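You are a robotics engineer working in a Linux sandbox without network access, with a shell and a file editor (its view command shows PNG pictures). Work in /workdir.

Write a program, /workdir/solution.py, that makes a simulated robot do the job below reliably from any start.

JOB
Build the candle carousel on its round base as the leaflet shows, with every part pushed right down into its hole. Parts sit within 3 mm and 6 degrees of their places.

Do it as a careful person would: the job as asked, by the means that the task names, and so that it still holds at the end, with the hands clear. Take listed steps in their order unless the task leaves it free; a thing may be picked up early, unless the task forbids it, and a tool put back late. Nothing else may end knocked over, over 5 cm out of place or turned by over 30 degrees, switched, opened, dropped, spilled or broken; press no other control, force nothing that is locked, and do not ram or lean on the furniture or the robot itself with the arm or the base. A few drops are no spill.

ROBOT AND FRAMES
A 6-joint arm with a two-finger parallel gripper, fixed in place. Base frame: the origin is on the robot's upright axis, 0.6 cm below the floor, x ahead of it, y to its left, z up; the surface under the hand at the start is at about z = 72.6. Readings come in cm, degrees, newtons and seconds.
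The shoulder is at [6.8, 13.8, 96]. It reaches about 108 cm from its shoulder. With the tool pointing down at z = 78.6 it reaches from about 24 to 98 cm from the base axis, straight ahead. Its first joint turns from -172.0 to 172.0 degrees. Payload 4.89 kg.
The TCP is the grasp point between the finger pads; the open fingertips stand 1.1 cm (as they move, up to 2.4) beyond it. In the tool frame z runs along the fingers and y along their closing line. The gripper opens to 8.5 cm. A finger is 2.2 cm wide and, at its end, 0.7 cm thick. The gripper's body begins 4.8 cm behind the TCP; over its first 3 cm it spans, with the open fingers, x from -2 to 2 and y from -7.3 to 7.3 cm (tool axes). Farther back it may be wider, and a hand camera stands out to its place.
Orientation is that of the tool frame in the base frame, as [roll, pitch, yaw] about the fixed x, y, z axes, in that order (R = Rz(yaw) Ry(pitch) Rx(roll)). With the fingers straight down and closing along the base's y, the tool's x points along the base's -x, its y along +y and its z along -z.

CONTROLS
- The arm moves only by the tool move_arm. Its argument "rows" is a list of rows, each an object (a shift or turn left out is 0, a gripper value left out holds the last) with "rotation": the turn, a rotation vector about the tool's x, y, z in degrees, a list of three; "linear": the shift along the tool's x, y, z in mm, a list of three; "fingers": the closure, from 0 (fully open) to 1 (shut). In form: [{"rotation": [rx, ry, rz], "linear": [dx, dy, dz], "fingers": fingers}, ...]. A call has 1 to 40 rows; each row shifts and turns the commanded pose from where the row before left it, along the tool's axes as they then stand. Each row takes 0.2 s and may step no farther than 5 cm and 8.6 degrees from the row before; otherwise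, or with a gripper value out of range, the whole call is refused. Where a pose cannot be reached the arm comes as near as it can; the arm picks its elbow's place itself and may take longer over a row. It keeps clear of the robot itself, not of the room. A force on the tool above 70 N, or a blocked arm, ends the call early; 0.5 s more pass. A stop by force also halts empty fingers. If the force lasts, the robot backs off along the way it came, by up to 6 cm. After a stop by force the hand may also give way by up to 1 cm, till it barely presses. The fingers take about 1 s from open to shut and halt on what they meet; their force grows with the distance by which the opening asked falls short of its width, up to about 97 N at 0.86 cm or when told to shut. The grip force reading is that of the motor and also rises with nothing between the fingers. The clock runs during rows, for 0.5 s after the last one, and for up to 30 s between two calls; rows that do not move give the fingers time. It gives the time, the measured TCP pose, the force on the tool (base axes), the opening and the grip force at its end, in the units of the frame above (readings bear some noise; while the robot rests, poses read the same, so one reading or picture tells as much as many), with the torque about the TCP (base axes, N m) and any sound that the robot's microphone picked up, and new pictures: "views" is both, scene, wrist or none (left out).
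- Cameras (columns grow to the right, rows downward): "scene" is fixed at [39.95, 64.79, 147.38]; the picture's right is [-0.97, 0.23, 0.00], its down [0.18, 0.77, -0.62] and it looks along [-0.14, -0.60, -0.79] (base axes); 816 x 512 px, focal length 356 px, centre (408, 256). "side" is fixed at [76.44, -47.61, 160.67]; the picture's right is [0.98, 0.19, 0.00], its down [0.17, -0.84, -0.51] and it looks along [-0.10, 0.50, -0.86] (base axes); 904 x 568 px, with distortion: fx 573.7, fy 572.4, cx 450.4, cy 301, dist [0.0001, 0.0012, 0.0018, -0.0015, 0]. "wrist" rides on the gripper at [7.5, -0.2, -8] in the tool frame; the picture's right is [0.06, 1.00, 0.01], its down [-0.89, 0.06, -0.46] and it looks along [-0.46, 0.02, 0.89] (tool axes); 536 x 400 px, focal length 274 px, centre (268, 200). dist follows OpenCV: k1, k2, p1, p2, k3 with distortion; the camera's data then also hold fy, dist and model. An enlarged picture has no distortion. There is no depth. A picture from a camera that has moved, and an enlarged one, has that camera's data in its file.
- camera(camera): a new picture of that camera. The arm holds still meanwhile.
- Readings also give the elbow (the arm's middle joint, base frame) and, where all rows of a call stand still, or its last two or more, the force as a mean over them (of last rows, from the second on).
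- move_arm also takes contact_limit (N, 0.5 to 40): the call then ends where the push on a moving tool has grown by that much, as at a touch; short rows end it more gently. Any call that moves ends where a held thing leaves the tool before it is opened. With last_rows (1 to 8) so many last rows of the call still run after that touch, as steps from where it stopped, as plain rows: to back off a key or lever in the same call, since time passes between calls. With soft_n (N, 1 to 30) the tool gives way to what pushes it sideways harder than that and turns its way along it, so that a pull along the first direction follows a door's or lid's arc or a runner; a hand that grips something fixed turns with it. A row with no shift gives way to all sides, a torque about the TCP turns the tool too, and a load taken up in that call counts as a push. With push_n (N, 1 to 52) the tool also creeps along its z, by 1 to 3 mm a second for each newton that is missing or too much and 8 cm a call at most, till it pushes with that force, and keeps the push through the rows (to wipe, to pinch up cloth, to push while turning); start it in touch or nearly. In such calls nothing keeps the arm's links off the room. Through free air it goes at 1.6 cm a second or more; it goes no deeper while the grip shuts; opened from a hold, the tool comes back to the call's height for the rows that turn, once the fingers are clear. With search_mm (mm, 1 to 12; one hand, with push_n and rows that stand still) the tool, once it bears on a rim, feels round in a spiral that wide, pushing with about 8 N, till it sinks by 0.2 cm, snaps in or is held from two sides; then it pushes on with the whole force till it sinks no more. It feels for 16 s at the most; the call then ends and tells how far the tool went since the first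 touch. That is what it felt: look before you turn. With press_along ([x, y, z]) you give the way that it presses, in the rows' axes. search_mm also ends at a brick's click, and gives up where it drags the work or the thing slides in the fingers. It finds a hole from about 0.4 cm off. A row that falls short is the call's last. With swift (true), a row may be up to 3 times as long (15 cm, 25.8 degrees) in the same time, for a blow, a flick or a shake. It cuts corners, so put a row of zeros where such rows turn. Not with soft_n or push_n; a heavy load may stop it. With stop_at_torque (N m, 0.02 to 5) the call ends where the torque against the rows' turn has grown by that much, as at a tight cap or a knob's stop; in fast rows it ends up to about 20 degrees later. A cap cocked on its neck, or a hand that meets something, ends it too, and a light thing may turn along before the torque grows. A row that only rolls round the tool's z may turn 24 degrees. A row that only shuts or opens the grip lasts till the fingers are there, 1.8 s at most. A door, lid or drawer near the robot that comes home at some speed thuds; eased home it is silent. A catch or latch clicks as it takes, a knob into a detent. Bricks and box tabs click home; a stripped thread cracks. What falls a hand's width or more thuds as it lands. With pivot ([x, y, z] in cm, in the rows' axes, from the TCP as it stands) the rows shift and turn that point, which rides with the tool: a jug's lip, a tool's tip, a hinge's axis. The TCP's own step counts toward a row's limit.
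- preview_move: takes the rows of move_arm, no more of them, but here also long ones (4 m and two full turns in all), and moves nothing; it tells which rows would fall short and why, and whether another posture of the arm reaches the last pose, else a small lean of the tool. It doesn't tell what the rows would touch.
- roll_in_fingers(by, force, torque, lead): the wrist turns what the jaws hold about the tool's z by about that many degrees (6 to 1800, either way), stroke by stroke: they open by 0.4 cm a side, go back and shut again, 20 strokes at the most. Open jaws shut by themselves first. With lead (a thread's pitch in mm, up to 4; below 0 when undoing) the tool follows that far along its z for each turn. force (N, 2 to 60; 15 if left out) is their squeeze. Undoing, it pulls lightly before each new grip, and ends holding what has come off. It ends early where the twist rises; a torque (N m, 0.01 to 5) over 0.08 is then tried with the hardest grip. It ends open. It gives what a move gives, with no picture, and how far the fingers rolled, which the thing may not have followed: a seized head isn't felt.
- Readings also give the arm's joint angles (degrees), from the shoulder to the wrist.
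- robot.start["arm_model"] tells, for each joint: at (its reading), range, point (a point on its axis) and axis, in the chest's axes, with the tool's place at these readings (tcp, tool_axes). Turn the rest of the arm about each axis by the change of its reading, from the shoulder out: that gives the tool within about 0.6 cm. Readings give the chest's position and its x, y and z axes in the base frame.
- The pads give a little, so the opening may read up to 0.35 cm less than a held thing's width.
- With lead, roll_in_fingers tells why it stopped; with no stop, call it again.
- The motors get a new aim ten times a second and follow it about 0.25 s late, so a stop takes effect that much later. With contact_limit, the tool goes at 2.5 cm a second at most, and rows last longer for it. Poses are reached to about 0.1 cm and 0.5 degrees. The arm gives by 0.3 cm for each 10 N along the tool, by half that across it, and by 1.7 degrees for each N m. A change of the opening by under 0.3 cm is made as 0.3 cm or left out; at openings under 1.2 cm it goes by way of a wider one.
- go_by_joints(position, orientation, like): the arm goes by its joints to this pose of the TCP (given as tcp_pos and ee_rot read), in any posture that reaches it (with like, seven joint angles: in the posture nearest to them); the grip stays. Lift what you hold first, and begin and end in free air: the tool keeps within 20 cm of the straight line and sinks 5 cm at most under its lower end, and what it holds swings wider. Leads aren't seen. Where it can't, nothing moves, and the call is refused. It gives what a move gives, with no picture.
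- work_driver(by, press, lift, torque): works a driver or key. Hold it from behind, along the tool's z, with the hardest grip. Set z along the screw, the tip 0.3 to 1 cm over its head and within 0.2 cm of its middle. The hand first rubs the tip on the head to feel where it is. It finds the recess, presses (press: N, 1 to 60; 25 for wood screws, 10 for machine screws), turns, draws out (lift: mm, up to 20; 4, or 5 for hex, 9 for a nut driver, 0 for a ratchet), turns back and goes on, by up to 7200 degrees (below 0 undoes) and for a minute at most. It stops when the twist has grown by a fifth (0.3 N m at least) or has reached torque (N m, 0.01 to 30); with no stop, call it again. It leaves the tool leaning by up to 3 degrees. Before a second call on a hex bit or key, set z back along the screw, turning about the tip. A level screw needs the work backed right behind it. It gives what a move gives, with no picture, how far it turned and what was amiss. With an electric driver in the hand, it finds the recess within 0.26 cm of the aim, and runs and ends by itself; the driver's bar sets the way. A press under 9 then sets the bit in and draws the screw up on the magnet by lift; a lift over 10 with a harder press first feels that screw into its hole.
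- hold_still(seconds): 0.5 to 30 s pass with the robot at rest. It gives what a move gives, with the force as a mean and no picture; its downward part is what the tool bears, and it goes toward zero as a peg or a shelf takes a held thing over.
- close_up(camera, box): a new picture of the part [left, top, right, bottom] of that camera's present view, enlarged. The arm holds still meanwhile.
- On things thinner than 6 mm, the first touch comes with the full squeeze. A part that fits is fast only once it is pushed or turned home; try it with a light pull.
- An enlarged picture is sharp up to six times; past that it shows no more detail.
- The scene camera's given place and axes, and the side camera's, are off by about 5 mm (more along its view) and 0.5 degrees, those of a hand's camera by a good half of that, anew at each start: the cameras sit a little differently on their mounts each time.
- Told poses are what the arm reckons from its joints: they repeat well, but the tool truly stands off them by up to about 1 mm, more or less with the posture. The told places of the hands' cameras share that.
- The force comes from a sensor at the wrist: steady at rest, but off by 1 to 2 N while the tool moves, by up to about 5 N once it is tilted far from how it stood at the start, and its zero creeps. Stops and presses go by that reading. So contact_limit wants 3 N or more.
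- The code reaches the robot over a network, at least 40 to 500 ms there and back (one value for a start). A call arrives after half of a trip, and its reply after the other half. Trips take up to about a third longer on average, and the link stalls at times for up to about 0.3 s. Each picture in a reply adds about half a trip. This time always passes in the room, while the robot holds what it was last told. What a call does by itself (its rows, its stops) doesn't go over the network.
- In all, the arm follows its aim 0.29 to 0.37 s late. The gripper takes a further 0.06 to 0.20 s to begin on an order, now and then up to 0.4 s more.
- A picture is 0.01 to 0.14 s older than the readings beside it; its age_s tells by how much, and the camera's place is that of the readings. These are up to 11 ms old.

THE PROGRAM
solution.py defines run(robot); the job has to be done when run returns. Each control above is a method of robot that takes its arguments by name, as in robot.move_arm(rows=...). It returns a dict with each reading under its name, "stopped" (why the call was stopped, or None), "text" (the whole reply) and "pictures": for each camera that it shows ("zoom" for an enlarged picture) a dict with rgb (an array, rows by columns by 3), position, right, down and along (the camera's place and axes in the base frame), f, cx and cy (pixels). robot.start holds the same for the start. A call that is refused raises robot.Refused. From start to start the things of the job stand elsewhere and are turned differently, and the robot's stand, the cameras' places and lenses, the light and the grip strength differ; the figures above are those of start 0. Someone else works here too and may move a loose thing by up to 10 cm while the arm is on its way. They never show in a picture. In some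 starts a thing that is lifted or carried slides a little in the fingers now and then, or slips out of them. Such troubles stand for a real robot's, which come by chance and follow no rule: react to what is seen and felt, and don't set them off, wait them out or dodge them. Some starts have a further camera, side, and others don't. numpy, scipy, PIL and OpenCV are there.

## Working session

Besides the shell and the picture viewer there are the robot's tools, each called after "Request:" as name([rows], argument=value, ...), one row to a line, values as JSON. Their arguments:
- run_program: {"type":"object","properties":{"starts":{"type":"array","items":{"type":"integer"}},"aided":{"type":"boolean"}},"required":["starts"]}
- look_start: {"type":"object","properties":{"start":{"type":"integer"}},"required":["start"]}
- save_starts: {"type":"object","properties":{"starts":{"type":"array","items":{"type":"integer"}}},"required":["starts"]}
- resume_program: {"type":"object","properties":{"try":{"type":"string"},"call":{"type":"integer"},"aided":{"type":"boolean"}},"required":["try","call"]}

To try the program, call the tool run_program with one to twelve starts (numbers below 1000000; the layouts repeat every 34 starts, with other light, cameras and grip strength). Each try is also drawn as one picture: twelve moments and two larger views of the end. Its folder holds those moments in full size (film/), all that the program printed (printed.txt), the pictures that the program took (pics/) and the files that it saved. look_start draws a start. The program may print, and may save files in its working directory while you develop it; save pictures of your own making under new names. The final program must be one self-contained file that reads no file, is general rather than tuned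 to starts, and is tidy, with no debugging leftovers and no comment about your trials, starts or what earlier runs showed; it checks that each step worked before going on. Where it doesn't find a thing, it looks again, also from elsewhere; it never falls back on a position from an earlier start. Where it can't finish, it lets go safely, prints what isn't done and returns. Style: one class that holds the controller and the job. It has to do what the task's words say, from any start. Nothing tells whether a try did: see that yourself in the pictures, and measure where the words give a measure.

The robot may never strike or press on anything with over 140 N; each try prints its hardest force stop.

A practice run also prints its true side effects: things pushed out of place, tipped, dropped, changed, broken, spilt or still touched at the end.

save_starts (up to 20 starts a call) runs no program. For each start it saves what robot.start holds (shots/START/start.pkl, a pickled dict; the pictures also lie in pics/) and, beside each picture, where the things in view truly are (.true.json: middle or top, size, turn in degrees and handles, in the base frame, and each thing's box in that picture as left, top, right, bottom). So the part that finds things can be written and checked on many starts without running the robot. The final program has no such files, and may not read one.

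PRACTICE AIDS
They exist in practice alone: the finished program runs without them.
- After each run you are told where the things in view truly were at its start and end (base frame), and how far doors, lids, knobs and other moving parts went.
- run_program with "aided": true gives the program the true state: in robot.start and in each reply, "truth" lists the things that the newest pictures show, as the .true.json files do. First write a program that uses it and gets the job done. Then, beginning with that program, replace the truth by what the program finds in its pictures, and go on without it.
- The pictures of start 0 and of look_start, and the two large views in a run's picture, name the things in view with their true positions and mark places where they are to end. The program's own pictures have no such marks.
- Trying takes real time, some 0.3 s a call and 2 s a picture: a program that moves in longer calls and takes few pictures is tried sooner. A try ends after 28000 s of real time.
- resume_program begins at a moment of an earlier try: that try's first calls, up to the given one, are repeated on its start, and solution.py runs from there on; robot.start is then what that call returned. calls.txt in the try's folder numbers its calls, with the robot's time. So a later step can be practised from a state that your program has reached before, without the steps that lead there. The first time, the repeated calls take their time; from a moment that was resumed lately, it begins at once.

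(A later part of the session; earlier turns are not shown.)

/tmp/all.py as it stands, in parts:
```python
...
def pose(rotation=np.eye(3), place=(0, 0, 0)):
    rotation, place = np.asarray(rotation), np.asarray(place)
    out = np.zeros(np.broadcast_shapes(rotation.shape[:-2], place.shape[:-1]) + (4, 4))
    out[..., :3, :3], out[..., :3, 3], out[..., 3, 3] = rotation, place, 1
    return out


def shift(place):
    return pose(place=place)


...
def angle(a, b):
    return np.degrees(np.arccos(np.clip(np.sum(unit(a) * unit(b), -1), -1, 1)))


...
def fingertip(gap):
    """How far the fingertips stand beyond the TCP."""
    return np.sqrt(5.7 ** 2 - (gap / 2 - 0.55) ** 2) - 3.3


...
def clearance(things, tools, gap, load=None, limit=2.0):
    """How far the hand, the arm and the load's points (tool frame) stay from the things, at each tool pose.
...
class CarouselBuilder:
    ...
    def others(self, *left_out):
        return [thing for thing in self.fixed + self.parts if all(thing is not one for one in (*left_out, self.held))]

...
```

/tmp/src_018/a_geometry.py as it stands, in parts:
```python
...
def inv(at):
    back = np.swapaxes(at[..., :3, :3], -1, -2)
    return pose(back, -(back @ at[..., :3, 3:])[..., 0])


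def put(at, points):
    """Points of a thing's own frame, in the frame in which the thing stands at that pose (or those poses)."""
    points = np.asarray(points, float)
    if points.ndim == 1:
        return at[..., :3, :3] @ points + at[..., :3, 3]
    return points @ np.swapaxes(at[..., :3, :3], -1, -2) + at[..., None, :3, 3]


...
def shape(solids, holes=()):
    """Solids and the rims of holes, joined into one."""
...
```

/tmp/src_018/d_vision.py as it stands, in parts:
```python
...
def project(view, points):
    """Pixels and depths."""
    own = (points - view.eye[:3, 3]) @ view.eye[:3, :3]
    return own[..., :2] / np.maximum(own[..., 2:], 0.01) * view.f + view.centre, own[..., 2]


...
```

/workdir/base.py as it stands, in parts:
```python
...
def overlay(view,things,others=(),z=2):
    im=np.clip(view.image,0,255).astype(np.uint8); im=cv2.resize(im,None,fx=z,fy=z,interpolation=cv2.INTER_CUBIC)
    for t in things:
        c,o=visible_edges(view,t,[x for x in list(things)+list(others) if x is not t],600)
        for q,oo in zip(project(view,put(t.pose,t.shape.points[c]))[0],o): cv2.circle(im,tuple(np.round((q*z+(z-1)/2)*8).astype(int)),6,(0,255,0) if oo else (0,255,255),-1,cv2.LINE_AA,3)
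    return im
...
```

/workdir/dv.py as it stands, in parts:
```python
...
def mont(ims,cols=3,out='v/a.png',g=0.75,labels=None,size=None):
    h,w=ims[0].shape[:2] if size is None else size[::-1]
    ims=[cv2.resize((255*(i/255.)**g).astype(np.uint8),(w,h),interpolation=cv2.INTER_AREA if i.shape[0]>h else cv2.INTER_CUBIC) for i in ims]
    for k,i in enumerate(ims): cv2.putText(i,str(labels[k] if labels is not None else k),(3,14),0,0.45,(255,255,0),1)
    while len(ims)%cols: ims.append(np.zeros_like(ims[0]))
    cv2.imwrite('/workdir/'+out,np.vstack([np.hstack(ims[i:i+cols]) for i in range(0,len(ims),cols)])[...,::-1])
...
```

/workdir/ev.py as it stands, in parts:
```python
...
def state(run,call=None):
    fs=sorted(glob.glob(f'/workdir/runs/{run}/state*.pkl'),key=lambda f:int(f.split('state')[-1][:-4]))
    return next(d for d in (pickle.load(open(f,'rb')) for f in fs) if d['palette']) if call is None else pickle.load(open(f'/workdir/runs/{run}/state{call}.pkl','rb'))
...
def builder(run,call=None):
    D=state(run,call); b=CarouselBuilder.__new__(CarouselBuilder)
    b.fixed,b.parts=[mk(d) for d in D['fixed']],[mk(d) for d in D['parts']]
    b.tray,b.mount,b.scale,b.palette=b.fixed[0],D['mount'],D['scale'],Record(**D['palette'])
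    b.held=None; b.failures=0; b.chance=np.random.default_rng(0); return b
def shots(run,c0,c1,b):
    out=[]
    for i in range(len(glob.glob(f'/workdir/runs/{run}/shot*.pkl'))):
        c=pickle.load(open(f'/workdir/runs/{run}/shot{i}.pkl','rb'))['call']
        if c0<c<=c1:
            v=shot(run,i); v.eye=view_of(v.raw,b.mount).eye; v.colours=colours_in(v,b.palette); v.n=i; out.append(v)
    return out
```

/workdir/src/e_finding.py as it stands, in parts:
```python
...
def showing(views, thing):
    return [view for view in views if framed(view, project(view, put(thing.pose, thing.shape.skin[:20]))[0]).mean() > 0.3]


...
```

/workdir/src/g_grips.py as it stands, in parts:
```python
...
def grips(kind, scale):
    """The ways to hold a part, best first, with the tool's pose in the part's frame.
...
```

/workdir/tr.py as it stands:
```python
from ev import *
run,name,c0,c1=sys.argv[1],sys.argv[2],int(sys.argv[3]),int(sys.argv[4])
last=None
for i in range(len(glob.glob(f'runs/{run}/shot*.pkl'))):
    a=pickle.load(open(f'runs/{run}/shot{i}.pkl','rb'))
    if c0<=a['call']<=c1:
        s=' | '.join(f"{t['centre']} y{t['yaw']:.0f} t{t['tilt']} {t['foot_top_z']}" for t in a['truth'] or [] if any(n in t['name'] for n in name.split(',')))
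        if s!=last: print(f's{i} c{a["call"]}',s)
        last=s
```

```bash
cd /workdir && python3 lg.py 029_start146 | cut -c1-260; cat > t1.py <<'E'
from ev import *
run='029_start146'
fs=sorted(int(f.split('state')[-1][:-4]) for f in glob.glob(f'runs/{run}/state*.pkl'))
b=builder(run,fs[-1])
v=[p for p in b.parts if p.seat is None][0]
print(inv(b.tray.pose)@v.pose, b.scale)
vs=showing(shots(run,fs[-3],fs[-1],b),v)
ims=[]
for w in vs[:6]:
    im=overlay(w,[v],[b.tray],3); uv=project(w,put(v.pose,v.shape.middle)[None])[0] if False else None
    ims.append(im)
mont(ims,3,size=(536,400))
E
OMP_NUM_THREADS=1 python3 t1.py; cat base.py; grep -n "^def " src/d_vision.py src/e_finding.py src/a_geometry.py src/c_arm.py | cut -d: -f3-
```

```text
# 029_start146
turn0 c1
turn0 c77 #1 t30 $0.7 d-1.25 p-0.01/11 s0.88 #13 SORT n1 
tree0 c114 #14 t20 $2.0 d-0.70 p-0.09/7 p-0.08/8 s0.69
tree1 c137 #26 t20 $2.2 d-0.67 p-0.08/7 p-0.08/8 s0.68
tree2 c160 #38 t21 $2.5 d-0.67 p-0.09/6 p-0.09/8 s0.62 #54 SORT n4 
pill0 c195 #55 t20 $0.3 d-1.17 p0.05/14 s0.60
pill1 c217 #66 t20 $0.3 d-1.15 p0.07/14 s0.54
pill2 c240 #77 t20 $0.3 SLID#80[0.27, 0.0, 0.6] d-1.25 p-0.04/14 s0.54
pill3 c266 #89 t20 $0.3 d-1.27 p-0.05/14 s0.59 #108 SORT n8 
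cros0 c301 #109 t0 $1.4 110 c308 TROUBLE what=the fingers didn't get the cross
cros0 c308 low:cross0.08 #131 SORT n8 
cros0 c374 #132 t0 $1.7 SLID#134[0.17, -0.03, 0.03] 135 c385 NOTE stopped=stopped in row 7: the held thing left the tool; the commanded pose is now the measured o 136 c386 TROUBLE what=the cross slipped out of the fingers
cros0 c386 #156 SORT n8 
cros0 c452 #157 t7 $0.9 d-0.35 p0.19/19 p0.09/20 p0.05/25 s0.65 #181 SORT n9 
cand0 c497 #182 t20 $0.4 d-0.48 d-1.41 p0.05/15 s0.78
cand1 c521 #194 t20 $0.3 SLID#196[-0.03, -0.09, 0.45] d-0.62 p-0.10/7 p-0.10/15 s0.83
cand2 c547 #206 t20 $0.3 d-0.48 d-1.44 p0.02/14 s0.80
cand3 c570 #218 t20 $0.3 d-1.43 p0.04/15 s0.75 #242 SORT n13 
hub0 c604 #243 t0 $0.6 d-1.70 p-0.03/13 s0.73 #268 SORT n14 
vane0 c639 #269 t4 $2.2 d-1.31 p-0.08/6 s0.69
vane1 c662 #280 t4 $2.6 d-1.19 p-0.01/6 s0.70
vane2 c686 #291 t4 $2.6 d-1.28 p-0.08/6 s0.71
vane3 c708 #302 t4 $2.6 d-1.18 p0.00/6 s0.67
vane4 c731 #313 t50 $20.9 skew90.00 316 c758 laid cost=10.93 parts=20 moved=8.32
vane4 c758 #317 t32 $2.9 d-1.24 p-0.19/5 p-0.37/6 s0.70
vane5 c781 329 c781 TROUBLE what=no vane can be taken
vane5 c781 #350 SORT n19 
vane5 c847 351 c847 TROUBLE what=no vane can be taken
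vane5 c847 #372 SORT n19 
vane5 c913 373 c913 TROUBLE what=no vane can be taken
vane5 c913 #394 SORT n19 
vane5 c979 395 c979 TROUBLE what=no vane can be taken
vane5 c979 #416 SORT n19 
vane5 c1045 417 c1045 TROUBLE what=no vane can be taken
vane5 c1045 #438 SORT n19 
vane5 c1111 439 c1111 TROUBLE what=no vane can be taken
vane5 c1111 #460 SORT n19 
vane5 c1177 461 c1177 TROUBLE what=no vane can be taken
vane5 c1177 #482 SORT n19 
None19 c1246 parts 20 real 2700 cpu 319
[[-0.98  -0.009 -0.2   -3.315]
 [ 0.106 -0.87  -0.481 35.63 ]
 [-0.17  -0.492  0.854  0.32 ]
 [ 0.     0.     0.     1.   ]] 0.9416598093698747
import glob,pickle,time,os,sys
_src=''.join(open(f).read() for f in sorted(glob.glob('/workdir/src/[a-y]_*.py'))); open('/tmp/all.py','w').write(_src); exec(compile(_src,'/tmp/all.py','exec'))
from dv import load,mont,Rof
np.set_printoptions(suppress=True,linewidth=200,precision=3)
def overlay(view,things,others=(),z=2):
    im=np.clip(view.image,0,255).astype(np.uint8); im=cv2.resize(im,None,fx=z,fy=z,interpolation=cv2.INTER_CUBIC)
    for t in things:
        c,o=visible_edges(view,t,[x for x in list(things)+list(others) if x is not t],600)
        for q,oo in zip(project(view,put(t.pose,t.shape.points[c]))[0],o): cv2.circle(im,tuple(np.round((q*z+(z-1)/2)*8).astype(int)),6,(0,255,0) if oo else (0,255,255),-1,cv2.LINE_AA,3)
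    return im
def survey(run):
    D=load(run); vs=[view_of(a['pic'],D['mount'],a['tool'],a['gap']) for a in D['log']]
    fx=[thing_at(k,D['tray'],D['scale']) for k in ('tray',)]
    return D,vs,fx
KIND={'carousel turntable':'turntable','small turned tree':'tree','turned pillar':'pillar','carousel cross':'cross','thin candle':'candle','vane hub':'hub','wooden vane':'vane'}
def truths(D):
    T={}
    for a in D['log']:
        tr=a.get('truth') or []
        for t in (tr['things'] if isinstance(tr,dict) else tr):
            if t['name'] in KIND: T[(t['name'],tuple(np.round(t['centre'])))]=t
    return list(T.values())
DBG=0
LOG=MARK=lambda *a,**k:None
def offline(run):
    D,vs,fx=survey(run); b=CarouselBuilder.__new__(CarouselBuilder); b.scale=D['scale']; b.fixed=[]; b.set_tray(D['tray']); b.held=None; b.failures=0; b.chance=np.random.default_rng(0)
    P=[thing_at(k,p,D['scale'] if k!='leaflet' else 1) for k,p in pickle.load(open(f'runs/{run}/parts.pkl','rb'))]
    b.fixed.append(P[0]); b.parts=P[1:]; return b
def view_of(picture, mount=np.eye(4), tool=None, gap=None):
def project(view, points):
def framed(view, pixels, border=3):
def pick(image, pixels):
def past_fingers(view, points):
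def visible_edges(view, thing, others, most=260):
def edge_matches(view, thing, chosen, outline, reach):
def fit(thing, views, others, reach=0.5, slack=(3, 3, 3, 40, 40, 40), axes=np.eye(3), centre=None, calibrate=False):
def finger_mask(view):
def match_tray(views, height):
def palette_of(views, tray):
def colours_in(view, palette):
def covered(view, things):
def evidence_for(colours, views, known, tray):
def probes(kind):
def turns_of(kind, upright):
def colour_score(evidence, points, poses, scale):
def climb(score, poses, centre, reach, degrees, axes=np.eye(3), free=np.ones(6)):
def distinct(kind, poses, count, least):
def match_holes(thing, views, others):
def showing(views, thing):
def in_colour(part, view):
def overlaps(part, things):
def find_parts(kind, count, upright, views, known, spots):
def twins(kind, scale):
def find_leaflet(views, tray):
def unit(v):
def pose(rotation=np.eye(3), place=(0, 0, 0)):
def shift(place):
def spin(vector):
def turn(axis, degrees):
def rotvec(matrix):
def inv(at):
def put(at, points):
def about(point, motion):
def swing(a, b):
def angle(a, b):
def wrap(degrees):
def ring(radius, count, start=0.0, z=0.0):
def edge_rows(start, end, first, second, sort, step=EDGE_STEP):
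def outline_distance(outline, cell=0.025, border=1.0):
def solid(colour, distance, edges, at):
def turned(colour, profile, at=None):
def slab(colour, outline, bottom, top, at=None, flat=None, step=EDGE_STEP):
def corner_distance(a, b):
def box(colour, x0, x1, y0, y1, z0, z1, at=None):
def rounded(corners):
def rim(outline, facing=Z):
def shape(solids, holes=()):
def spread_out(points, count):
def distance_to(things, points, limit):
def in_sight(things, points, eye):
def resized(form, factor):
def apart(form, a, b):
def joints_for(tool):
def joint_room(joints):
def arm_at(joints):
def fingertip(gap):
def closure(gap):
def ball_grid(xs, first, last, count, radius):
def finger_balls(gap):
def hand_balls(gap):
def clearance(things, tools, gap, load=None, limit=2.0):
def joint_line(start, end, step, degrees):
def straight_line(start, end, step, degrees=4.0):
def routes(things, start, end, gap, load):
def rows_along(start, poses):
```

View /workdir/v/a.png

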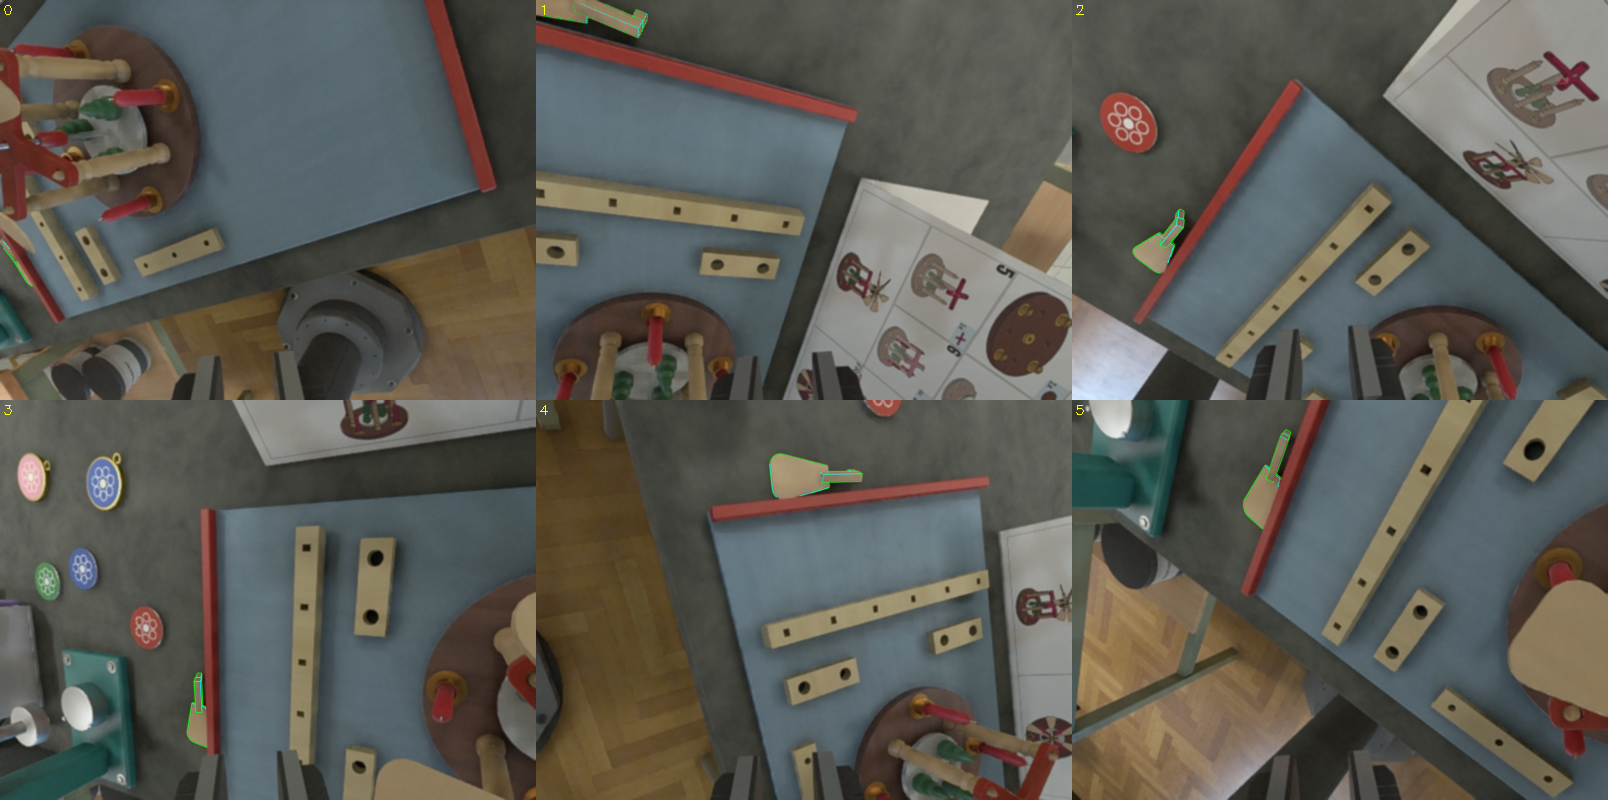

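```bash
cd /workdir && cat src/c_arm.py src/m_controller.py
```

```text
# ---------------------------------------------------------------- the arm

FULL_GAP = 8.52
SHOULDER, UPPER_ARM, FOREARM, SIDESTEP, WRIST, HAND = np.array([6.0, 0.0, 96.0]), 42.5, 39.2, 13.4, 10.0, 24.2
JOINT_LOW, JOINT_HIGH = np.array([-110, -60, 14, -55, 25, -168]), np.array([110, 105, 150, 262, 155, 168])


def joints_for(tool):
    """The joint angles that put the tool at a pose, with the elbow up."""
    x, z = tool[..., :3, 0], tool[..., :3, 2]
    wrist = tool[..., :3, 3] - HAND * z - SHOULDER
    first = np.arctan2(wrist[..., 1], wrist[..., 0]) - np.arcsin(
        SIDESTEP / np.maximum(np.hypot(wrist[..., 0], wrist[..., 1]), SIDESTEP))
    ahead = np.stack([np.cos(first), np.sin(first), 0 * first], -1)
    left = np.cross(Z, ahead)
    link = unit(np.cross(z, left))
    knee = wrist - WRIST * link
    out, up = np.sum(knee * ahead, -1), knee[..., 2]
    third = np.arccos(np.clip((out ** 2 + up ** 2 - UPPER_ARM ** 2 - FOREARM ** 2) / (2 * UPPER_ARM * FOREARM), -1, 1))
    second = np.arctan2(out, up) - np.arctan2(FOREARM * np.sin(third), UPPER_ARM + FOREARM * np.cos(third))
    fourth = second + third + np.pi / 2 - np.arctan2(np.sum(link * ahead, -1), link[..., 2])
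    fourth = (fourth + 1.35) % (2 * np.pi) - 1.35
    fifth = np.arccos(np.clip(np.sum(z * left, -1), -1, 1))
    sixth = np.arctan2(np.sum(np.cross(x, link) * z, -1), -np.sum(link * x, -1))
    return np.degrees(np.stack([first, second, third, fourth, fifth, sixth], -1))


def joint_room(joints):
    """Degrees to the nearest joint limit."""
    return np.minimum(joints - JOINT_LOW, JOINT_HIGH - joints).min(-1)


def arm_at(joints):
    """The tool's pose at those joint angles, and points along the arm's links."""
    first, second, third, fourth, fifth, sixth = np.moveaxis(np.radians(joints), -1, 0)[..., None]
    ahead, left = np.cos(first) * X + np.sin(first) * Y, np.cos(first) * Y - np.sin(first) * X
    leaning = lambda by: np.sin(by) * ahead + np.cos(by) * Z
    elbow = SHOULDER + UPPER_ARM * leaning(second)
    knee = elbow + FOREARM * leaning(second + third)
    link = leaning(second + third + np.pi / 2 - fourth)
    wrist = knee + SIDESTEP * left + WRIST * link
    z = np.cos(fifth) * left + np.sin(fifth) * np.cross(left, link)
    x = -np.cos(sixth) * link - np.sin(sixth) * np.cross(z, link)
    points = [elbow + (knee - elbow) * share for share in (0.2, 0.4, 0.6, 0.8, 1)]
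    points += [knee + 7 * left, wrist - 12 * link, wrist - 6 * link, wrist - 2 * z, wrist + 4 * z]
    return pose(np.stack([x, np.cross(z, x), z], -1), wrist + HAND * z), np.stack(points, -2)


def fingertip(gap):
    """How far the fingertips stand beyond the TCP."""
    return np.sqrt(5.7 ** 2 - (gap / 2 - 0.55) ** 2) - 3.3


def closure(gap):
    return float(np.clip(1 - gap / FULL_GAP, 0, 1))


def ball_grid(xs, first, last, count, radius):
    """Balls (x, y, z, radius) at each x, along a line between two points (y, z)."""
    return [(x, y, z, radius) for x in xs for y, z in np.linspace(first, last, count)]


@lru_cache(None)
def finger_balls(gap):
    """Balls that fill the fingers at that opening, in the tool's frame."""
    half, tip = gap / 2, fingertip(gap)
    joint = (np.interp(gap, [0, 2.5, 8.5], [5.7, 6.1, 6.45]), np.interp(gap, [0, 2.5, 8.5], [-6.5, -7.2, -9]))
    balls = np.array(
        ball_grid(np.linspace(-0.8, 0.8, 4), (half + 0.33, tip - 0.3), (half + 0.33, tip - 3.5), 8, 0.33)
        + ball_grid(np.linspace(-0.98, 0.98, 5), (half + 0.12, tip - 0.12), (half + 0.53, tip - 0.12), 2, 0.12)
        + ball_grid((-0.98, 0.98), (half + 0.12, tip - 0.55), (half + 0.12, tip - 3.7), 8, 0.12)
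        + ball_grid((-0.3, 0.3), (half + 0.8, tip - 1.2), (half + 0.8, tip - 4.0), 4, 0.55)
        + ball_grid((-1.3, 0, 1.3), (half + 0.75, tip - 4.6), (1.3, -8), 5, 0.7)
        + ball_grid((-1.1, 0, 1.1), (half + 2.35, tip - 5.1), joint, 5, 0.8))
    return np.vstack([balls, balls * [1, -1, 1, 1]])


@lru_cache(None)
def hand_balls(gap):
    """Balls that fill the whole hand with its camera."""
    return np.vstack([finger_balls(gap), ball_grid((-0.6, 0.6), (-1.2, -6.6), (1.2, -6.6), 2, 1.8),
                      ball_grid((0,), (-4.2, -9), (4.2, -9), 5, 2.3), ball_grid((0,), (0, -12), (0, -18), 4, 4.3),
                      ball_grid((-3.9,), (-1.3, -9.5), (1.3, -9.5), 2, 1.9),
                      ball_grid((-3.9,), (-1.3, -11.5), (1.3, -11.5), 2, 1.9),
                      [(8.1, 0, -9.9, 2.2), (5.4, 0, -11.5, 2.0), (7.5, 0, -12.3, 1.8), (2.2, 0, -9.3, 1.8)]])


def clearance(things, tools, gap, load=None, limit=2.0):
    """How far the hand, the arm and the load's points (tool frame) stay from the things, at each tool pose.

    Whatever lies farther from the fingertips counts as somewhat larger than it is.
    """
    balls = hand_balls(round(gap, 1))
    points, radii = balls[:, :3], balls[:, 3] + np.interp(balls[:, 2], [-12, -1.5], [0.6, 0])
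    if load is not None:
        points, radii = np.vstack([points, load]), np.r_[radii, np.zeros(len(load))]
    links = arm_at(joints_for(tools))[1]
    points, radii = np.concatenate([put(tools, points), links], -2), np.r_[radii, np.full(links.shape[-2], 6.5)]
    return (distance_to(things, points, radii + limit) - radii).min(-1)


def joint_line(start, end, step, degrees):
    """Tool poses along a straight line between two sets of joint angles, no farther apart than that."""
    shares = np.linspace(0, 1, 41)
    poses = arm_at(start + (end - start) * shares[:, None])[0]
    hops = inv(poses[:-1]) @ poses[1:]
    run = np.r_[0, np.cumsum(np.maximum(np.linalg.norm(hops[:, :3, 3], axis=1) / step,
                                        np.degrees(np.linalg.norm(rotvec(hops), axis=1)) / degrees) + 1e-9)]
    shares = np.interp(np.linspace(0, run[-1], int(run[-1]) + 2)[1:], run, shares)
    return arm_at(start + (end - start) * shares[:, None])[0]


def straight_line(start, end, step, degrees=4.0):
    way, twist = end[:3, 3] - start[:3, 3], rotvec(inv(start) @ end)
    count = int(max(np.linalg.norm(way) / step, np.degrees(np.linalg.norm(twist)) / degrees)) + 1
    shares = np.arange(1, count + 1)[:, None] / count
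    return shift(way * shares) @ start @ pose(spin(twist * shares))


def routes(things, start, end, gap, load):
    """Clear ways between two tool poses as lists of joint angles, low and short ones first."""
    ends = np.stack([start, end])
    first, last = joints_for(ends)
    free = clearance(things, ends, gap, load)
    chance, lowest = np.random.default_rng(0), ends[:, 2, 3].min()

    def raised(tool, level, aside=0.0):
        moved = shift(max(level - tool[2, 3], 0) * Z + aside * chance.normal(size=3) * [1, 1, 0.3]) @ tool
        joints = joints_for(moved) + aside * chance.normal(size=6) * [0, 0, 0, 1, 1, 2]
        return np.clip(joints, JOINT_LOW + [0, 0, 10, 0, 0, 0], JOINT_HIGH)

    def clear(a, b):
        poses = joint_line(a, b, 1.2, 4)
        gone = np.linalg.norm(poses[:, None, :3, 3] - ends[:, :3, 3], axis=2)
        return np.all(clearance(things, poses, gap, load) >= np.minimum((free + 0.12 * gone).min(1), 1.8) - 0.3)

    options = [[]] + [[raised(tool, lowest + rise) for tool in ends] for rise in range(4, 44, 4)]
    options += [[raised(tool, lowest + rise, 7.0) for tool in ends] for rise in np.tile(np.linspace(5, 40, 30), 3)]
    for vias in options:
        stops = [first, *vias, last]
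        if all(clear(a, b) for a, b in zip(stops, stops[1:])):
            yield stops


def rows_along(start, poses):
    """The rows of move_arm that lead from a tool pose through those that follow."""
    hops = inv(np.concatenate([start[None], poses[:-1]])) @ poses
    return [{"linear": (10 * hop[:3, 3]).tolist(), "rotation": np.degrees(rotvec(hop)).tolist()} for hop in hops]


# ---------------------------------------------------------------- the controller and the job

STILL = {"linear": [0, 0, 0]}
SURFACE, FLUSH, DROOP, PATIENCE = 73.0, 0.2, 4.0, 14
ON_TABLE = (3, 3, 3, 0, 0, 6)


class CarouselBuilder:
    """Builds the carousel. A step that doesn't work out raises RuntimeError; the builder then looks round afresh."""

    def __init__(self, robot):
        self.robot = robot
        self.fixed, self.parts, self.tray, self.held, self.palette = [], [], None, None, None
        self.mount, self.scale, self.weight = np.eye(4), 1.0, np.zeros(3)
        self.failures, self.unsure, self.chance = 0, False, np.random.default_rng(0)
        self.note(robot.start)
        self.camera = view_of(robot.camera(camera="wrist")["pictures"]["wrist"])
        self.lens = inv(self.tool) @ self.camera.eye

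    # ------------------------------------------------------------ moving

    def note(self, reply):
        """Takes the readings from a reply, and tells why the call was stopped, if it was."""
        self.tool = pose(Rotation.from_euler("xyz", reply["ee_rot"], degrees=True).as_matrix(), reply["tcp_pos"])
        self.gap, self.force = reply["finger_gap"], np.array(reply.get("mean force", reply["ft_force"]), float)
        if self.held:
            self.held.pose = self.tool @ self.held.grip
        return reply.get("stopped")

    def send(self, rows, **options):
        for first in range(0, len(rows), 40):
            stopped = self.note(self.robot.move_arm(rows=rows[first:first + 40], **options))
            if self.held and (self.gap < self.held.pinch - 0.1 or "left the tool" in str(stopped)):
                self.check_hold()
            if stopped:
                return stopped
        return None

    def check_hold(self):
        """Shuts the fingers, in case they have lost the part."""
        self.note(self.robot.move_arm(rows=[{"fingers": 1.0}] + [STILL] * 4))
        self.held.pinch = self.gap
        if self.gap < 0.1:
            part, self.held = self.held, None
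            self.forget(part)
            raise RuntimeError(f"the {part.kind} slipped out of the fingers")

    def forget(self, part):
        self.parts = [other for other in self.parts if other is not part]

    def slide(self, tool, step=1.5, **options):
        """Goes straight to a tool pose."""
        return self.send(rows_along(self.tool, straight_line(self.tool, tool, step)), **options)

    def fingers(self, gap):
        self.send([{"fingers": closure(gap)}])

    def others(self, *left_out):
        return [thing for thing in self.fixed + self.parts if all(thing is not one for one in (*left_out, self.held))]

    def load(self):
        return put(self.held.grip, self.held.shape.skin) if self.held else None

    def reachable(self, poses):
        """Whether the robot itself finds the way through these tool poses within its reach."""
        poses = poses[np.unique(np.linspace(0, len(poses) - 1, 38).round().astype(int))]
        return "short" not in self.robot.preview_move(rows=rows_along(self.tool, poses))["text"]

    def travel(self, tool):
        """Goes to a tool pose by a clear way, and tells whether there was one."""
        step = 3.0 if self.held else 4.5
        for _, stops in zip(range(3), routes(self.others(), self.tool, tool, self.gap, self.load())):
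            legs = [joint_line(a, b, step, 7.5) for a, b in zip(stops, stops[1:])]
            if not self.reachable(np.concatenate(legs)):
                continue
            starts = [self.tool] + [leg[-1] for leg in legs]
            stopped = self.send([row for start, leg in zip(starts, legs) for row in rows_along(start, leg) + [STILL] * 2])
            if stopped or np.linalg.norm(self.tool[:3, 3] - tool[:3, 3]) > 1.0:
                raise RuntimeError(f"the arm didn't arrive ({stopped})")
            return True
        return False

    # ------------------------------------------------------------ looking

    def picture(self, points=None):
        """A picture of the hand camera, enlarged so that it just holds the points."""
        if points is None:
            shot = self.robot.camera(camera="wrist")["pictures"]["wrist"]
        else:
            self.camera.eye, size = self.tool @ self.lens @ self.mount, self.camera.size
            pixels = np.clip(project(self.camera, points)[0], 0, size)
            extent = size * np.clip(1.1 * (np.ptp(pixels, axis=0) / size).max() + 0.04, 0.2, 1)
            corner = np.clip((pixels.min(0) + pixels.max(0) - extent) / 2, 0, size - extent)
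            shot = self.robot.close_up(camera="wrist", box=np.r_[corner, corner + extent].tolist())["pictures"]["zoom"]
        view = view_of(shot, self.mount, self.tool, self.gap)
        if self.palette is not None:
            view.colours = colours_in(view, self.palette)
        return view

    def look(self, target, radius, side, distance, heading=None, subjects=()):
        """A picture of what lies round the target, from as near to that side and distance as the arm gets."""
        sides = put(swing(Z, side), unit(np.vstack([Z, ring(0.2, 6, 0, 1), ring(0.45, 8, 0, 1), ring(0.8, 8, 20, 1)])))
        sides = sides[sides[:, 2] > 0.15]
        marks = np.vstack([put(thing.pose, thing.shape.skin[:30]) for thing in subjects] + [target + 3 * Z]) + 0.2 * Z
        hidden = np.array([1 - in_sight(self.others(*subjects), marks, target + way * distance).mean() for way in sides])
        which, far, roll = np.array(list(product(range(len(sides)), (0.85, 1, 1.25, 1.6), range(0, 360, 24)))).T
        ways, ray = sides[which.astype(int)], unit(self.lens[:3, :3] @ [0, -0.25, 1])
        tools = shift(target + ways * distance * far[:, None]) @ swing(ray, -ways) @ turn(ray, roll) @ shift(-self.lens[:3, 3])
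        joints = joints_for(tools)
        cost = (angle(ways, side) / 12 + 4 * np.abs(np.log(far)) + 6 * hidden[which.astype(int)]
                + np.abs(joints - joints_for(self.tool)).max(1) / 100 + angle(tools[:, :3, 2], -Z) / 60)
        if heading is not None:
            cost += angle(tools[:, :3, 0], heading) / 20
        order = np.flatnonzero(joint_room(joints) > 3)
        order = order[np.argsort(cost[order])][:500]
        for tool in tools[order][clearance(self.others(), tools[order], self.gap, self.load(), 2.5) > 2.4][:30:3]:
            if self.travel(tool):
                return self.picture(target + ring(radius, 4) @ (self.tool @ self.lens)[:3, :3].T)
        return self.picture()

    def on_tray(self, point):
        return put(self.tray.pose, np.asarray(point, float) * self.scale)

    def side(self, azimuth, lean):
        """The direction that leans by so many degrees from the upright, toward that azimuth of the tray."""
        return (self.tray.pose @ turn(Z, azimuth) @ turn(Y, lean))[:3, 2]

    def set_tray(self, at):
        self.tray = thing_at("tray", at, self.scale)
        self.fixed[:2] = self.tray, thing_at("room", at, self.scale)

    def find_tray(self):
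        """Finds the tray from the fixed cameras and from high above it, and gives the pictures of it."""
        views = [view_of(shot) for name, shot in self.robot.start["pictures"].items() if name != "wrist"]
        self.slide(shift(max(SURFACE + 40 - self.tool[2, 3], 0) * Z) @ self.tool, 4.0)
        self.fingers(3.0)
        home = self.tool
        for aside in (0, -15, 15, -30):
            self.slide(about(SHOULDER, turn(Z, aside)) @ home, 4.0)
            views.append(self.picture())
            score, at = match_tray(views, SURFACE)
            if score < 0.2:
                continue
            self.set_tray(at)
            self.fixed[2:] = [thing_at("unseen", at)] + [thing_at("leaflet", at @ shift([19, y, 0]), 1.1) for y in (-12, 12)]
            close = [self.look(self.on_tray([-3, y, 0]), 26, self.side(180, 12), 46) for y in (-8, 8)]
            for along, self.scale in product((0, -2.5, 2.5), (0.96, 1.02, 0.92)):
                self.set_tray(at @ shift(along * Y))
                fit(self.tray, close, [], 3.5, ON_TABLE)
                if fit(self.tray, close, [], 1.5, ON_TABLE, calibrate=True).support > 0.45:
                    self.set_tray(self.tray.pose)
                    return close
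        raise RuntimeError("the tray isn't to be found")

    def look_round(self):
        """Pictures that show every spot on and round the tray from several sides."""
        stations = [(-12, -24, 200), (-10, -26, 300), (12, -24, 220), (14, -22, 110), (-12, -16, 60), (-14, 0, 330),
                    (-12, 2, 170), (14, -2, 240), (14, 4, 100), (14, 28, 290), (14, 28, 170), (10, 28, 60),
                    (-12, 28, 330), (-12, 26, 110), (-10, 30, 230)]
        return ([self.look(self.on_tray([8, -27, 7]), 15, self.side(azimuth, 40), 36) for azimuth in (235, 275, 315)]
                + [self.look(self.on_tray([x, y, 0]), 18, self.side(azimuth + 35 * self.failures, 27), 40)
                   for x, y, azimuth in stations])

    def calibrate(self, views):
        """Fits the hand camera's mount, and the tray's place and size, to the views and to some of the bare base."""
        views = views + [self.look(self.on_tray(BASE_TOP * Z), 10.5, self.side(azimuth, 25), 34, self.side(heading, 90))
                         for azimuth, heading in [(90, 70), (180, 180), (270, 270), (0, 340)]]
        for reach in (1.5, 1.5, 0.8, 0.8, 0.4, 0.2):
            result = fit(self.tray, views, [], reach, ON_TABLE, calibrate=True)
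            self.mount, self.scale = self.mount @ result.mount, self.scale * result.growth
            self.set_tray(self.tray.pose)
            for view in views:
                view.eye = view.eye @ result.mount
        if result.support < 0.45:
            raise RuntimeError("the tray doesn't look as it should")
        return views
```

```bash
cd /workdir && cat > t1.py <<'E'
from ev import *
run='029_start146'
fs=sorted(int(f.split('state')[-1][:-4]) for f in glob.glob(f'runs/{run}/state*.pkl'))
b=builder(run,fs[-1])
v=[p for p in b.parts if p.seat is None][0]
R=[]
for g in grips('vane',b.scale):
    for a in (0,-0.3,0.3):
        t=v.pose@g.tool@shift(a*Y)
        if angle(t[:3,2],-Z)>70: continue
        r=[clearance(b.others(v),(t@shift(-k*Z))[None],g.width+pl,limit=0.8)[0] for k,pl in ((0,0),(0,1.0),(0,0.6),(2,1.0))]
        R.append((min(r),r,a,g.skew,g.width,angle(t[:3,2],-Z),g.cost,put(g.tool,fingertip(g.width)*Z)))
R.sort(key=lambda x:-x[0])
for r in R[:14]: print(*[np.round(x,2) for x in r])
E
OMP_NUM_THREADS=1 python3 t1.py
```

```text
-0.27 [-0.08 -0.25 -0.26 -0.27] 0 45.0 1.31 33.03 3.5 [1.9  0.05 0.51]
-0.27 [-0.08 -0.25 -0.26 -0.27] 0 45.0 1.31 33.03 4.0 [1.9  0.05 0.51]
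-0.41 [ 0.08 -0.41 -0.21  0.41] -0.3 25.0 1.14 10.97 1.5 [1.84 0.25 0.02]
-0.41 [ 0.08 -0.41 -0.21  0.41] 0.3 25.0 1.14 10.97 2.25 [1.84 0.25 0.02]
-0.43 [ 0.07 -0.43 -0.23  0.55] -0.3 25.0 1.14 10.97 2.33 [1.84 0.15 0.25]
-0.43 [ 0.07 -0.43 -0.23  0.55] 0.3 25.0 1.14 10.97 3.08 [1.84 0.15 0.25]
-0.45 [ 0.05 -0.45 -0.25  0.73] -0.3 25.0 1.14 10.97 3.17 [1.84 0.04 0.47]
-0.45 [ 0.05 -0.45 -0.25  0.73] 0.3 25.0 1.14 10.97 3.92 [1.84 0.04 0.47]
-0.45 [ 0.05 -0.45 -0.25  0.41] -0.3 25.0 1.14 11.28 2.58 [1.96 0.14 0.27]
-0.45 [ 0.05 -0.45 -0.25  0.41] 0.3 25.0 1.14 11.28 3.33 [1.96 0.14 0.27]
-0.46 [-0.14 -0.46 -0.43 -0.23] 0 45.0 1.31 33.03 2.67 [2.06 0.19 0.38]
-0.46 [-0.14 -0.46 -0.43 -0.23] 0 45.0 1.31 33.03 3.17 [2.06 0.19 0.38]
-0.46 [ 0.02 -0.46 -0.26  0.11] -0.3 25.0 1.14 30.53 2.83 [2.06 0.11 0.32]
-0.46 [ 0.02 -0.46 -0.26  0.11] 0.3 25.0 1.14 30.53 3.58 [2.06 0.11 0.32]
```

```bash
cd /workdir && sed -n '/^109 /,/^110 /p;/^132 /,/^136 /p' runs/029_start146/log.txt | cut -c1-250; python3 tr.py 029_start146 cross 300 460 | cut -c1-200 | head -30; echo; python3 lg.py 029_start51 | cut -c1-240; echo;  python3 lg.py 029_start63 | grep cros | cut -c1-240; grep -B9 "cross isn't seen" runs/029_start63/log.txt | cut -c1-200
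```

```text
109 c305 before support=0.70 move=[0.02 0.01 0.00] tilt=0.36 cost=1.38 skew=0.00 grip=[0.00 0.00 2.21] axis=[-0.00 0.00 -1.00]
110 c308 TROUBLE what=the fingers didn't get the cross
132 c378 before support=0.69 move=[0.01 0.01 0.00] tilt=0.07 cost=1.68 skew=0.00 grip=[0.00 0.00 2.21] axis=[-0.00 -0.00 -1.00]
133 c381 shut error=[0.08 0.02 -0.08] gap=-0.03 force=[-0.55 0.31 0.12] squeeze=16.80
134 c383 grip slid=True support=[0.64 0.69] move=[0.17 -0.03 0.03] turn=[0.62 0.07 -0.04]
135 c385 NOTE stopped=stopped in row 7: the held thing left the tool; the commanded pose is now the measured one
136 c386 TROUBLE what=the cross slipped out of the fingers
s77 c301 [74.5, 4.7, 72.6] y72 t0 [72.2, 73.1]
s79 c311 [78.3, 8.0, 72.6] y73 t0 [72.2, 73.1]
s102 c383 [78.4, 8.0, 75.5] y73 t0 [75.0, 76.0]
s103 c389 [78.2, 9.6, 73.4] y89 t7 [71.7, 75.1]

# 029_start51
turn0 c1
turn0 c77 #1 t36 $17.9 skew90.00 4 c103 laid cost=15.82 parts=20 moved=10.20
turn0 c103 #5 t50 $2.7 SLID#8[0.11, 0.03, -0.16] d-1.22 p0.02/12 s0.73 #17 SORT n1 
tree0 c138 #18 t6 $15.1 21 c164 laid cost=12.89 parts=20 moved=1.71
tree0 c164 #22 t20 $2.1 d-0.72 p-0.12/6 p-0.14/7 s0.69
tree1 c189 #35 t20 $2.5 d-0.58 p-0.01/7 p-0.01/8 s0.69
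tree2 c213 #47 t22 $16.1 50 c239 laid cost=12.89 parts=20 moved=1.78
tree2 c239 #51 t14 $16.4 54 c265 laid cost=12.89 parts=20 moved=1.86
tree2 c265 #55 t61 $8.0 SLID#58[0.24, -0.03, 0.03] d-0.64 p-0.16/8 p-0.16/9 s0.68 #71 SORT n4 
pill0 c300 #72 t20 $0.3 d-1.17 p0.05/12 s0.55
pill1 c322 #83 t20 $0.3 d-1.12 p0.10/16 s0.63
pill2 c345 #94 t20 $0.3 d-1.22 p0.00/16 s0.60
pill3 c367 #105 t20 $0.3 d-1.19 p0.03/14 s0.54 #124 SORT n8 
cros0 c402 #125 t0 $1.3 d-0.45 p0.16/8 p0.09/20 p0.09/24 s0.63 #149 SORT n9 
cand0 c449 #150 t20 $0.3 d-1.46 p0.01/14 s0.77
cand1 c472 #161 t20 $0.3 d-1.45 p0.02/13 s0.76
cand2 c496 #172 t20 $0.3 d-1.40 p0.06/15 s0.81
cand3 c519 #183 t20 $0.3 d-1.49 p-0.03/14 s0.79 #207 SORT n13 
hub0 c553 #208 t0 $0.5 d-1.67 p-0.00/13 s0.69 #233 SORT n14 
vane0 c589 #234 t4 $2.2 d-1.30 p-0.30/4 s0.67
vane1 c612 #245 t4 $2.6 d-1.26 p-0.07/6 s0.67
vane2 c636 #256 t4 $3.0 d-1.27 p-0.29/5 s0.62
vane3 c658 #267 t36 $4.2 d-1.26 p-0.33/4 s0.73
vane4 c680 #278 t13 $7.9 skew45.00 SLID#280[-0.0, -0.04, 0.33] d-1.12 p0.09/6 s0.66
vane5 c702 #289 t25 $9.0 292 c729 laid cost=5.20 parts=20 moved=0.48
vane5 c729 #293 t32 $5.0 d-1.25 p-0.23/4 s0.65 low:vane0.35 low:vane0.32 #324 SORT n19 
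vane5 c764 #325 t29 $12.2 skew30.00 328 c775 NOTE stopped=stopped in row 10: the held thing left the tool; the commanded pose is now the measured  329 c776 TROUBLE what=the vane slipped out of the fingers
vane5 c776 low:vane0.12 #349 SORT n19 
vane5 c842 #350 t15 $2.9 d-1.36 p-0.54/3 s0.55 low:vane0.34 low:vane0.22 #381 SORT n19 
vane5 c878 #382 t9 $4.8 383 c882 TROUBLE what=the vane isn't where it was
vane5 c882 low:vane0.14 #404 SORT n20 
None20 c948 parts 20 real 2963 cpu 411
None20 c951 parts 20 real 2971 cpu 411

cros0 c325 #114 t0 $1.2 d-0.34 p0.17/10 p0.05/20 p0.05/25 s0.24 129 c358 TROUBLE what=the cross isn't seen in its hole
cros0 c358 #150 SORT n9 
120 c340 holder support=0.70 samples=158 move=[-0.01 -0.05 0.02] turn=[-0.05 0.02 0.00]
121 c344 down nudge=[0.00 0.00 0.00] off=[0.05 -0.03 -0.34] force=[-0.54 -0.55 0.26]
122 c347 push off=[-0.00 0.06 0.17] force=[0.26 -0.95 10.36] gap=5.16 squeeze=19.60
123 c348 ease off=-0.01 force=[0.66 -0.25 2.86]
124 c353 push off=[0.12 -0.02 0.05] force=[-1.56 -0.51 19.80]
125 c354 push off=[0.11 -0.02 0.05] force=[-1.99 -0.79 25.10]
126 c355 ease off=0.01 force=[0.46 -0.35 3.56]
127 c358 holder support=0.54 samples=156 move=[-0.02 0.02 -0.03] turn=[0.00 0.00 0.04]
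128 c358 seated support=[0.24] off=[-0.00 -0.03 0.07] turn=[-0.97 0.74 0.53]
129 c358 TROUBLE what=the cross isn't seen in its hole
```

```bash
cd /workdir && sed -n '/^293 /,/^329 /p' runs/029_start51/log.txt | grep -v "kind=[tcp]" | cut -c1-250; sed -n '/^343 /,/^404 /p' runs/029_start51/log.txt | grep -v "kind=[tcp]" | cut -c1-250; python3 ev.py 029_start51 324 325 327 349 350 381 382 404
```

```text
293 c733 before support=0.74 move=[-0.01 -0.01 0.00] tilt=32.13 cost=5.01 skew=0.00 grip=[-1.22 0.00 2.61] axis=[0.00 -0.00 -1.00]
294 c736 shut error=[-0.01 0.04 -0.00] gap=0.03 force=[2.76 -0.71 0.64] squeeze=11.40
295 c738 grip slid=False support=[0.69 0.71] move=[0.01 0.00 0.00] turn=[0.91 -0.26 -0.32]
296 c741 grip slid=False support=[0.72 0.72] move=[0.02 0.03 -0.00] turn=[-0.12 0.20 0.08]
297 c743 holder support=0.44 samples=28 move=[0.03 0.02 0.00] turn=[0.07 0.02 -2.44]
298 c743 grip slid=False support=[0.74 0.74] move=[-0.03 -0.01 -0.00] turn=[-0.03 0.06 0.00]
299 c747 down nudge=[0.00 0.00 0.00] off=[0.02 0.06 -1.25] force=[-0.40 -0.55 2.92]
300 c748 push off=[0.06 0.03 -0.23] force=[-0.58 -0.66 4.25]
301 c749 ease off=0.02 force=[-0.30 -0.75 0.92]
302 c752 holder support=0.48 samples=73 move=[-0.07 0.01 -0.00] turn=[-0.03 -0.20 2.08]
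303 c752 seated support=[0.65] off=[-0.05 -0.03 -0.10] turn=[1.04 6.86 -2.65]
317 c764 review kind=hub support=0.51 samples=325 moved=0.27
318 c764 review kind=vane support=0.35 samples=732 moved=0.78
319 c764 review kind=vane support=0.61 samples=765 moved=0.83
320 c764 review kind=vane support=0.32 samples=630 moved=0.44
321 c764 review kind=vane support=0.60 samples=739 moved=0.55
322 c764 review kind=vane support=0.69 samples=813 moved=0.52
323 c764 review kind=vane support=0.64 samples=784 moved=0.23
324 c764 sorted proud=ca0.03 ca0.04 ca0.03 ca0.03 cr0.07 tr-0.00 tr-0.01 hu0.01 va0.04 va0.01 va0.02 va0.02 pi0.05 pi0.06 pi0.06 pi0.07 tu0.01 tr0.01 va0.03 parts=20
== vane 5 call 764 parts 20 real 2633 cpu 355
325 c768 before support=0.74 move=[-0.05 0.01 0.00] tilt=29.36 cost=12.22 skew=30.00 grip=[8.05 -0.28 2.55] axis=[0.00 0.50 -0.87]
326 c771 shut error=[0.06 0.05 0.01] gap=-0.10 force=[-0.72 -0.91 -0.29] squeeze=38.60
327 c773 grip slid=False support=[0.58 0.58] move=[-0.00 0.03 -0.00] turn=[0.00 -0.03 0.14]
328 c775 NOTE stopped=stopped in row 10: the held thing left the tool; the commanded pose is now the measured one heard=thud
329 c776 TROUBLE what=the vane slipped out of the fingers
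343 c842 review kind=hub support=0.48 samples=739 moved=0.15
344 c842 review kind=vane support=0.12 samples=1320 moved=0.34
345 c842 review kind=vane support=0.65 samples=1488 moved=0.66
346 c842 review kind=vane support=0.61 samples=1396 moved=0.61
347 c842 review kind=vane support=0.70 samples=1395 moved=0.58
348 c842 review kind=vane support=0.67 samples=1209 moved=0.59
349 c842 sorted proud=ca0.01 ca-0.01 ca0.02 ca-0.03 cr0.04 tr0.01 tr-0.03 hu-0.01 va0.05 va0.02 va0.04 pi0.04 pi0.05 pi0.04 pi0.03 tu0.00 tr-0.01 va0.05 va0.04 parts=20
== vane 5 call 842 parts 20 real 2778 cpu 381
350 c846 before support=0.70 move=[-0.05 0.03 0.00] tilt=15.45 cost=2.92 skew=0.00 grip=[1.11 0.00 2.82] axis=[0.17 -0.00 -0.98]
351 c849 shut error=[-0.06 0.02 -0.03] gap=0.03 force=[1.07 -1.12 0.46] squeeze=5.20
352 c851 grip slid=False support=[0.58 0.59] move=[-0.01 -0.03 -0.00] turn=[0.10 0.35 -0.47]
353 c854 grip slid=False support=[0.54 0.54] move=[-0.01 0.02 0.00] turn=[0.05 -0.21 0.00]
354 c856 holder support=0.61 samples=94 move=[0.00 -0.02 0.01] turn=[-0.06 0.14 0.65]
355 c856 grip slid=False support=[0.53 0.53] move=[-0.02 -0.03 -0.00] turn=[-0.02 -0.02 -0.04]
356 c861 down nudge=[0.00 0.00 0.00] off=[0.01 0.02 -1.36] force=[0.49 -0.48 2.08]
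357 c862 push off=[0.01 0.02 -0.54] force=[0.93 -0.31 3.01]
358 c863 ease off=0.02 force=[0.99 -0.28 2.68]
359 c866 holder support=0.49 samples=79 move=[0.22 0.02 0.00] turn=[0.04 -0.01 0.73]
360 c866 seated support=[0.55] off=[-0.21 0.01 0.03] turn=[0.80 3.79 -1.08]
374 c878 review kind=hub support=0.47 samples=319 moved=0.36
375 c878 review kind=vane support=0.56 samples=768 moved=0.72
376 c878 review kind=vane support=0.34 samples=752 moved=0.42
377 c878 review kind=vane support=0.66 samples=813 moved=0.82
378 c878 review kind=vane support=0.22 samples=814 moved=0.49
379 c878 review kind=vane support=0.41 samples=704 moved=0.96
380 c878 review kind=vane support=0.40 samples=709 moved=0.54
381 c878 sorted proud=ca0.02 ca0.04 ca-0.00 ca0.01 cr0.07 tr-0.02 tr0.02 hu-0.01 va0.02 va0.07 va0.04 pi0.06 pi0.05 pi0.06 pi0.07 tu0.02 tr-0.00 va-0.00 va-0.02 parts=20
== vane 5 call 878 parts 20 real 2884 cpu 394
382 c882 before support=0.05 move=[0.03 -0.00 0.00] tilt=9.44 cost=4.80 skew=0.00 grip=[-1.11 -0.00 2.82] axis=[-0.17 -0.00 -0.98]
383 c882 TROUBLE what=the vane isn't where it was
== vane 5 call 882 parts 20 real 2893 cpu 394
397 c948 review kind=hub support=0.44 samples=852 moved=0.10
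398 c948 review kind=vane support=0.59 samples=1052 moved=0.04
399 c948 review kind=vane support=0.61 samples=1198 moved=0.78
400 c948 review kind=vane support=0.68 samples=1504 moved=0.05
401 c948 review kind=vane support=0.53 samples=1069 moved=0.41
402 c948 review kind=vane support=0.61 samples=1107 moved=0.64
403 c948 review kind=vane support=0.14 samples=1091 moved=0.40
404 c948 sorted proud=ca-0.00 ca0.00 ca-0.03 ca-0.05 cr0.03 tr0.01 tr-0.00 hu-0.00 va0.05 va0.03 va0.03 pi0.05 pi0.04 pi0.03 pi0.02 tu-0.02 tr-0.00 va0.05 va0.04 va0.02 parts=20
```

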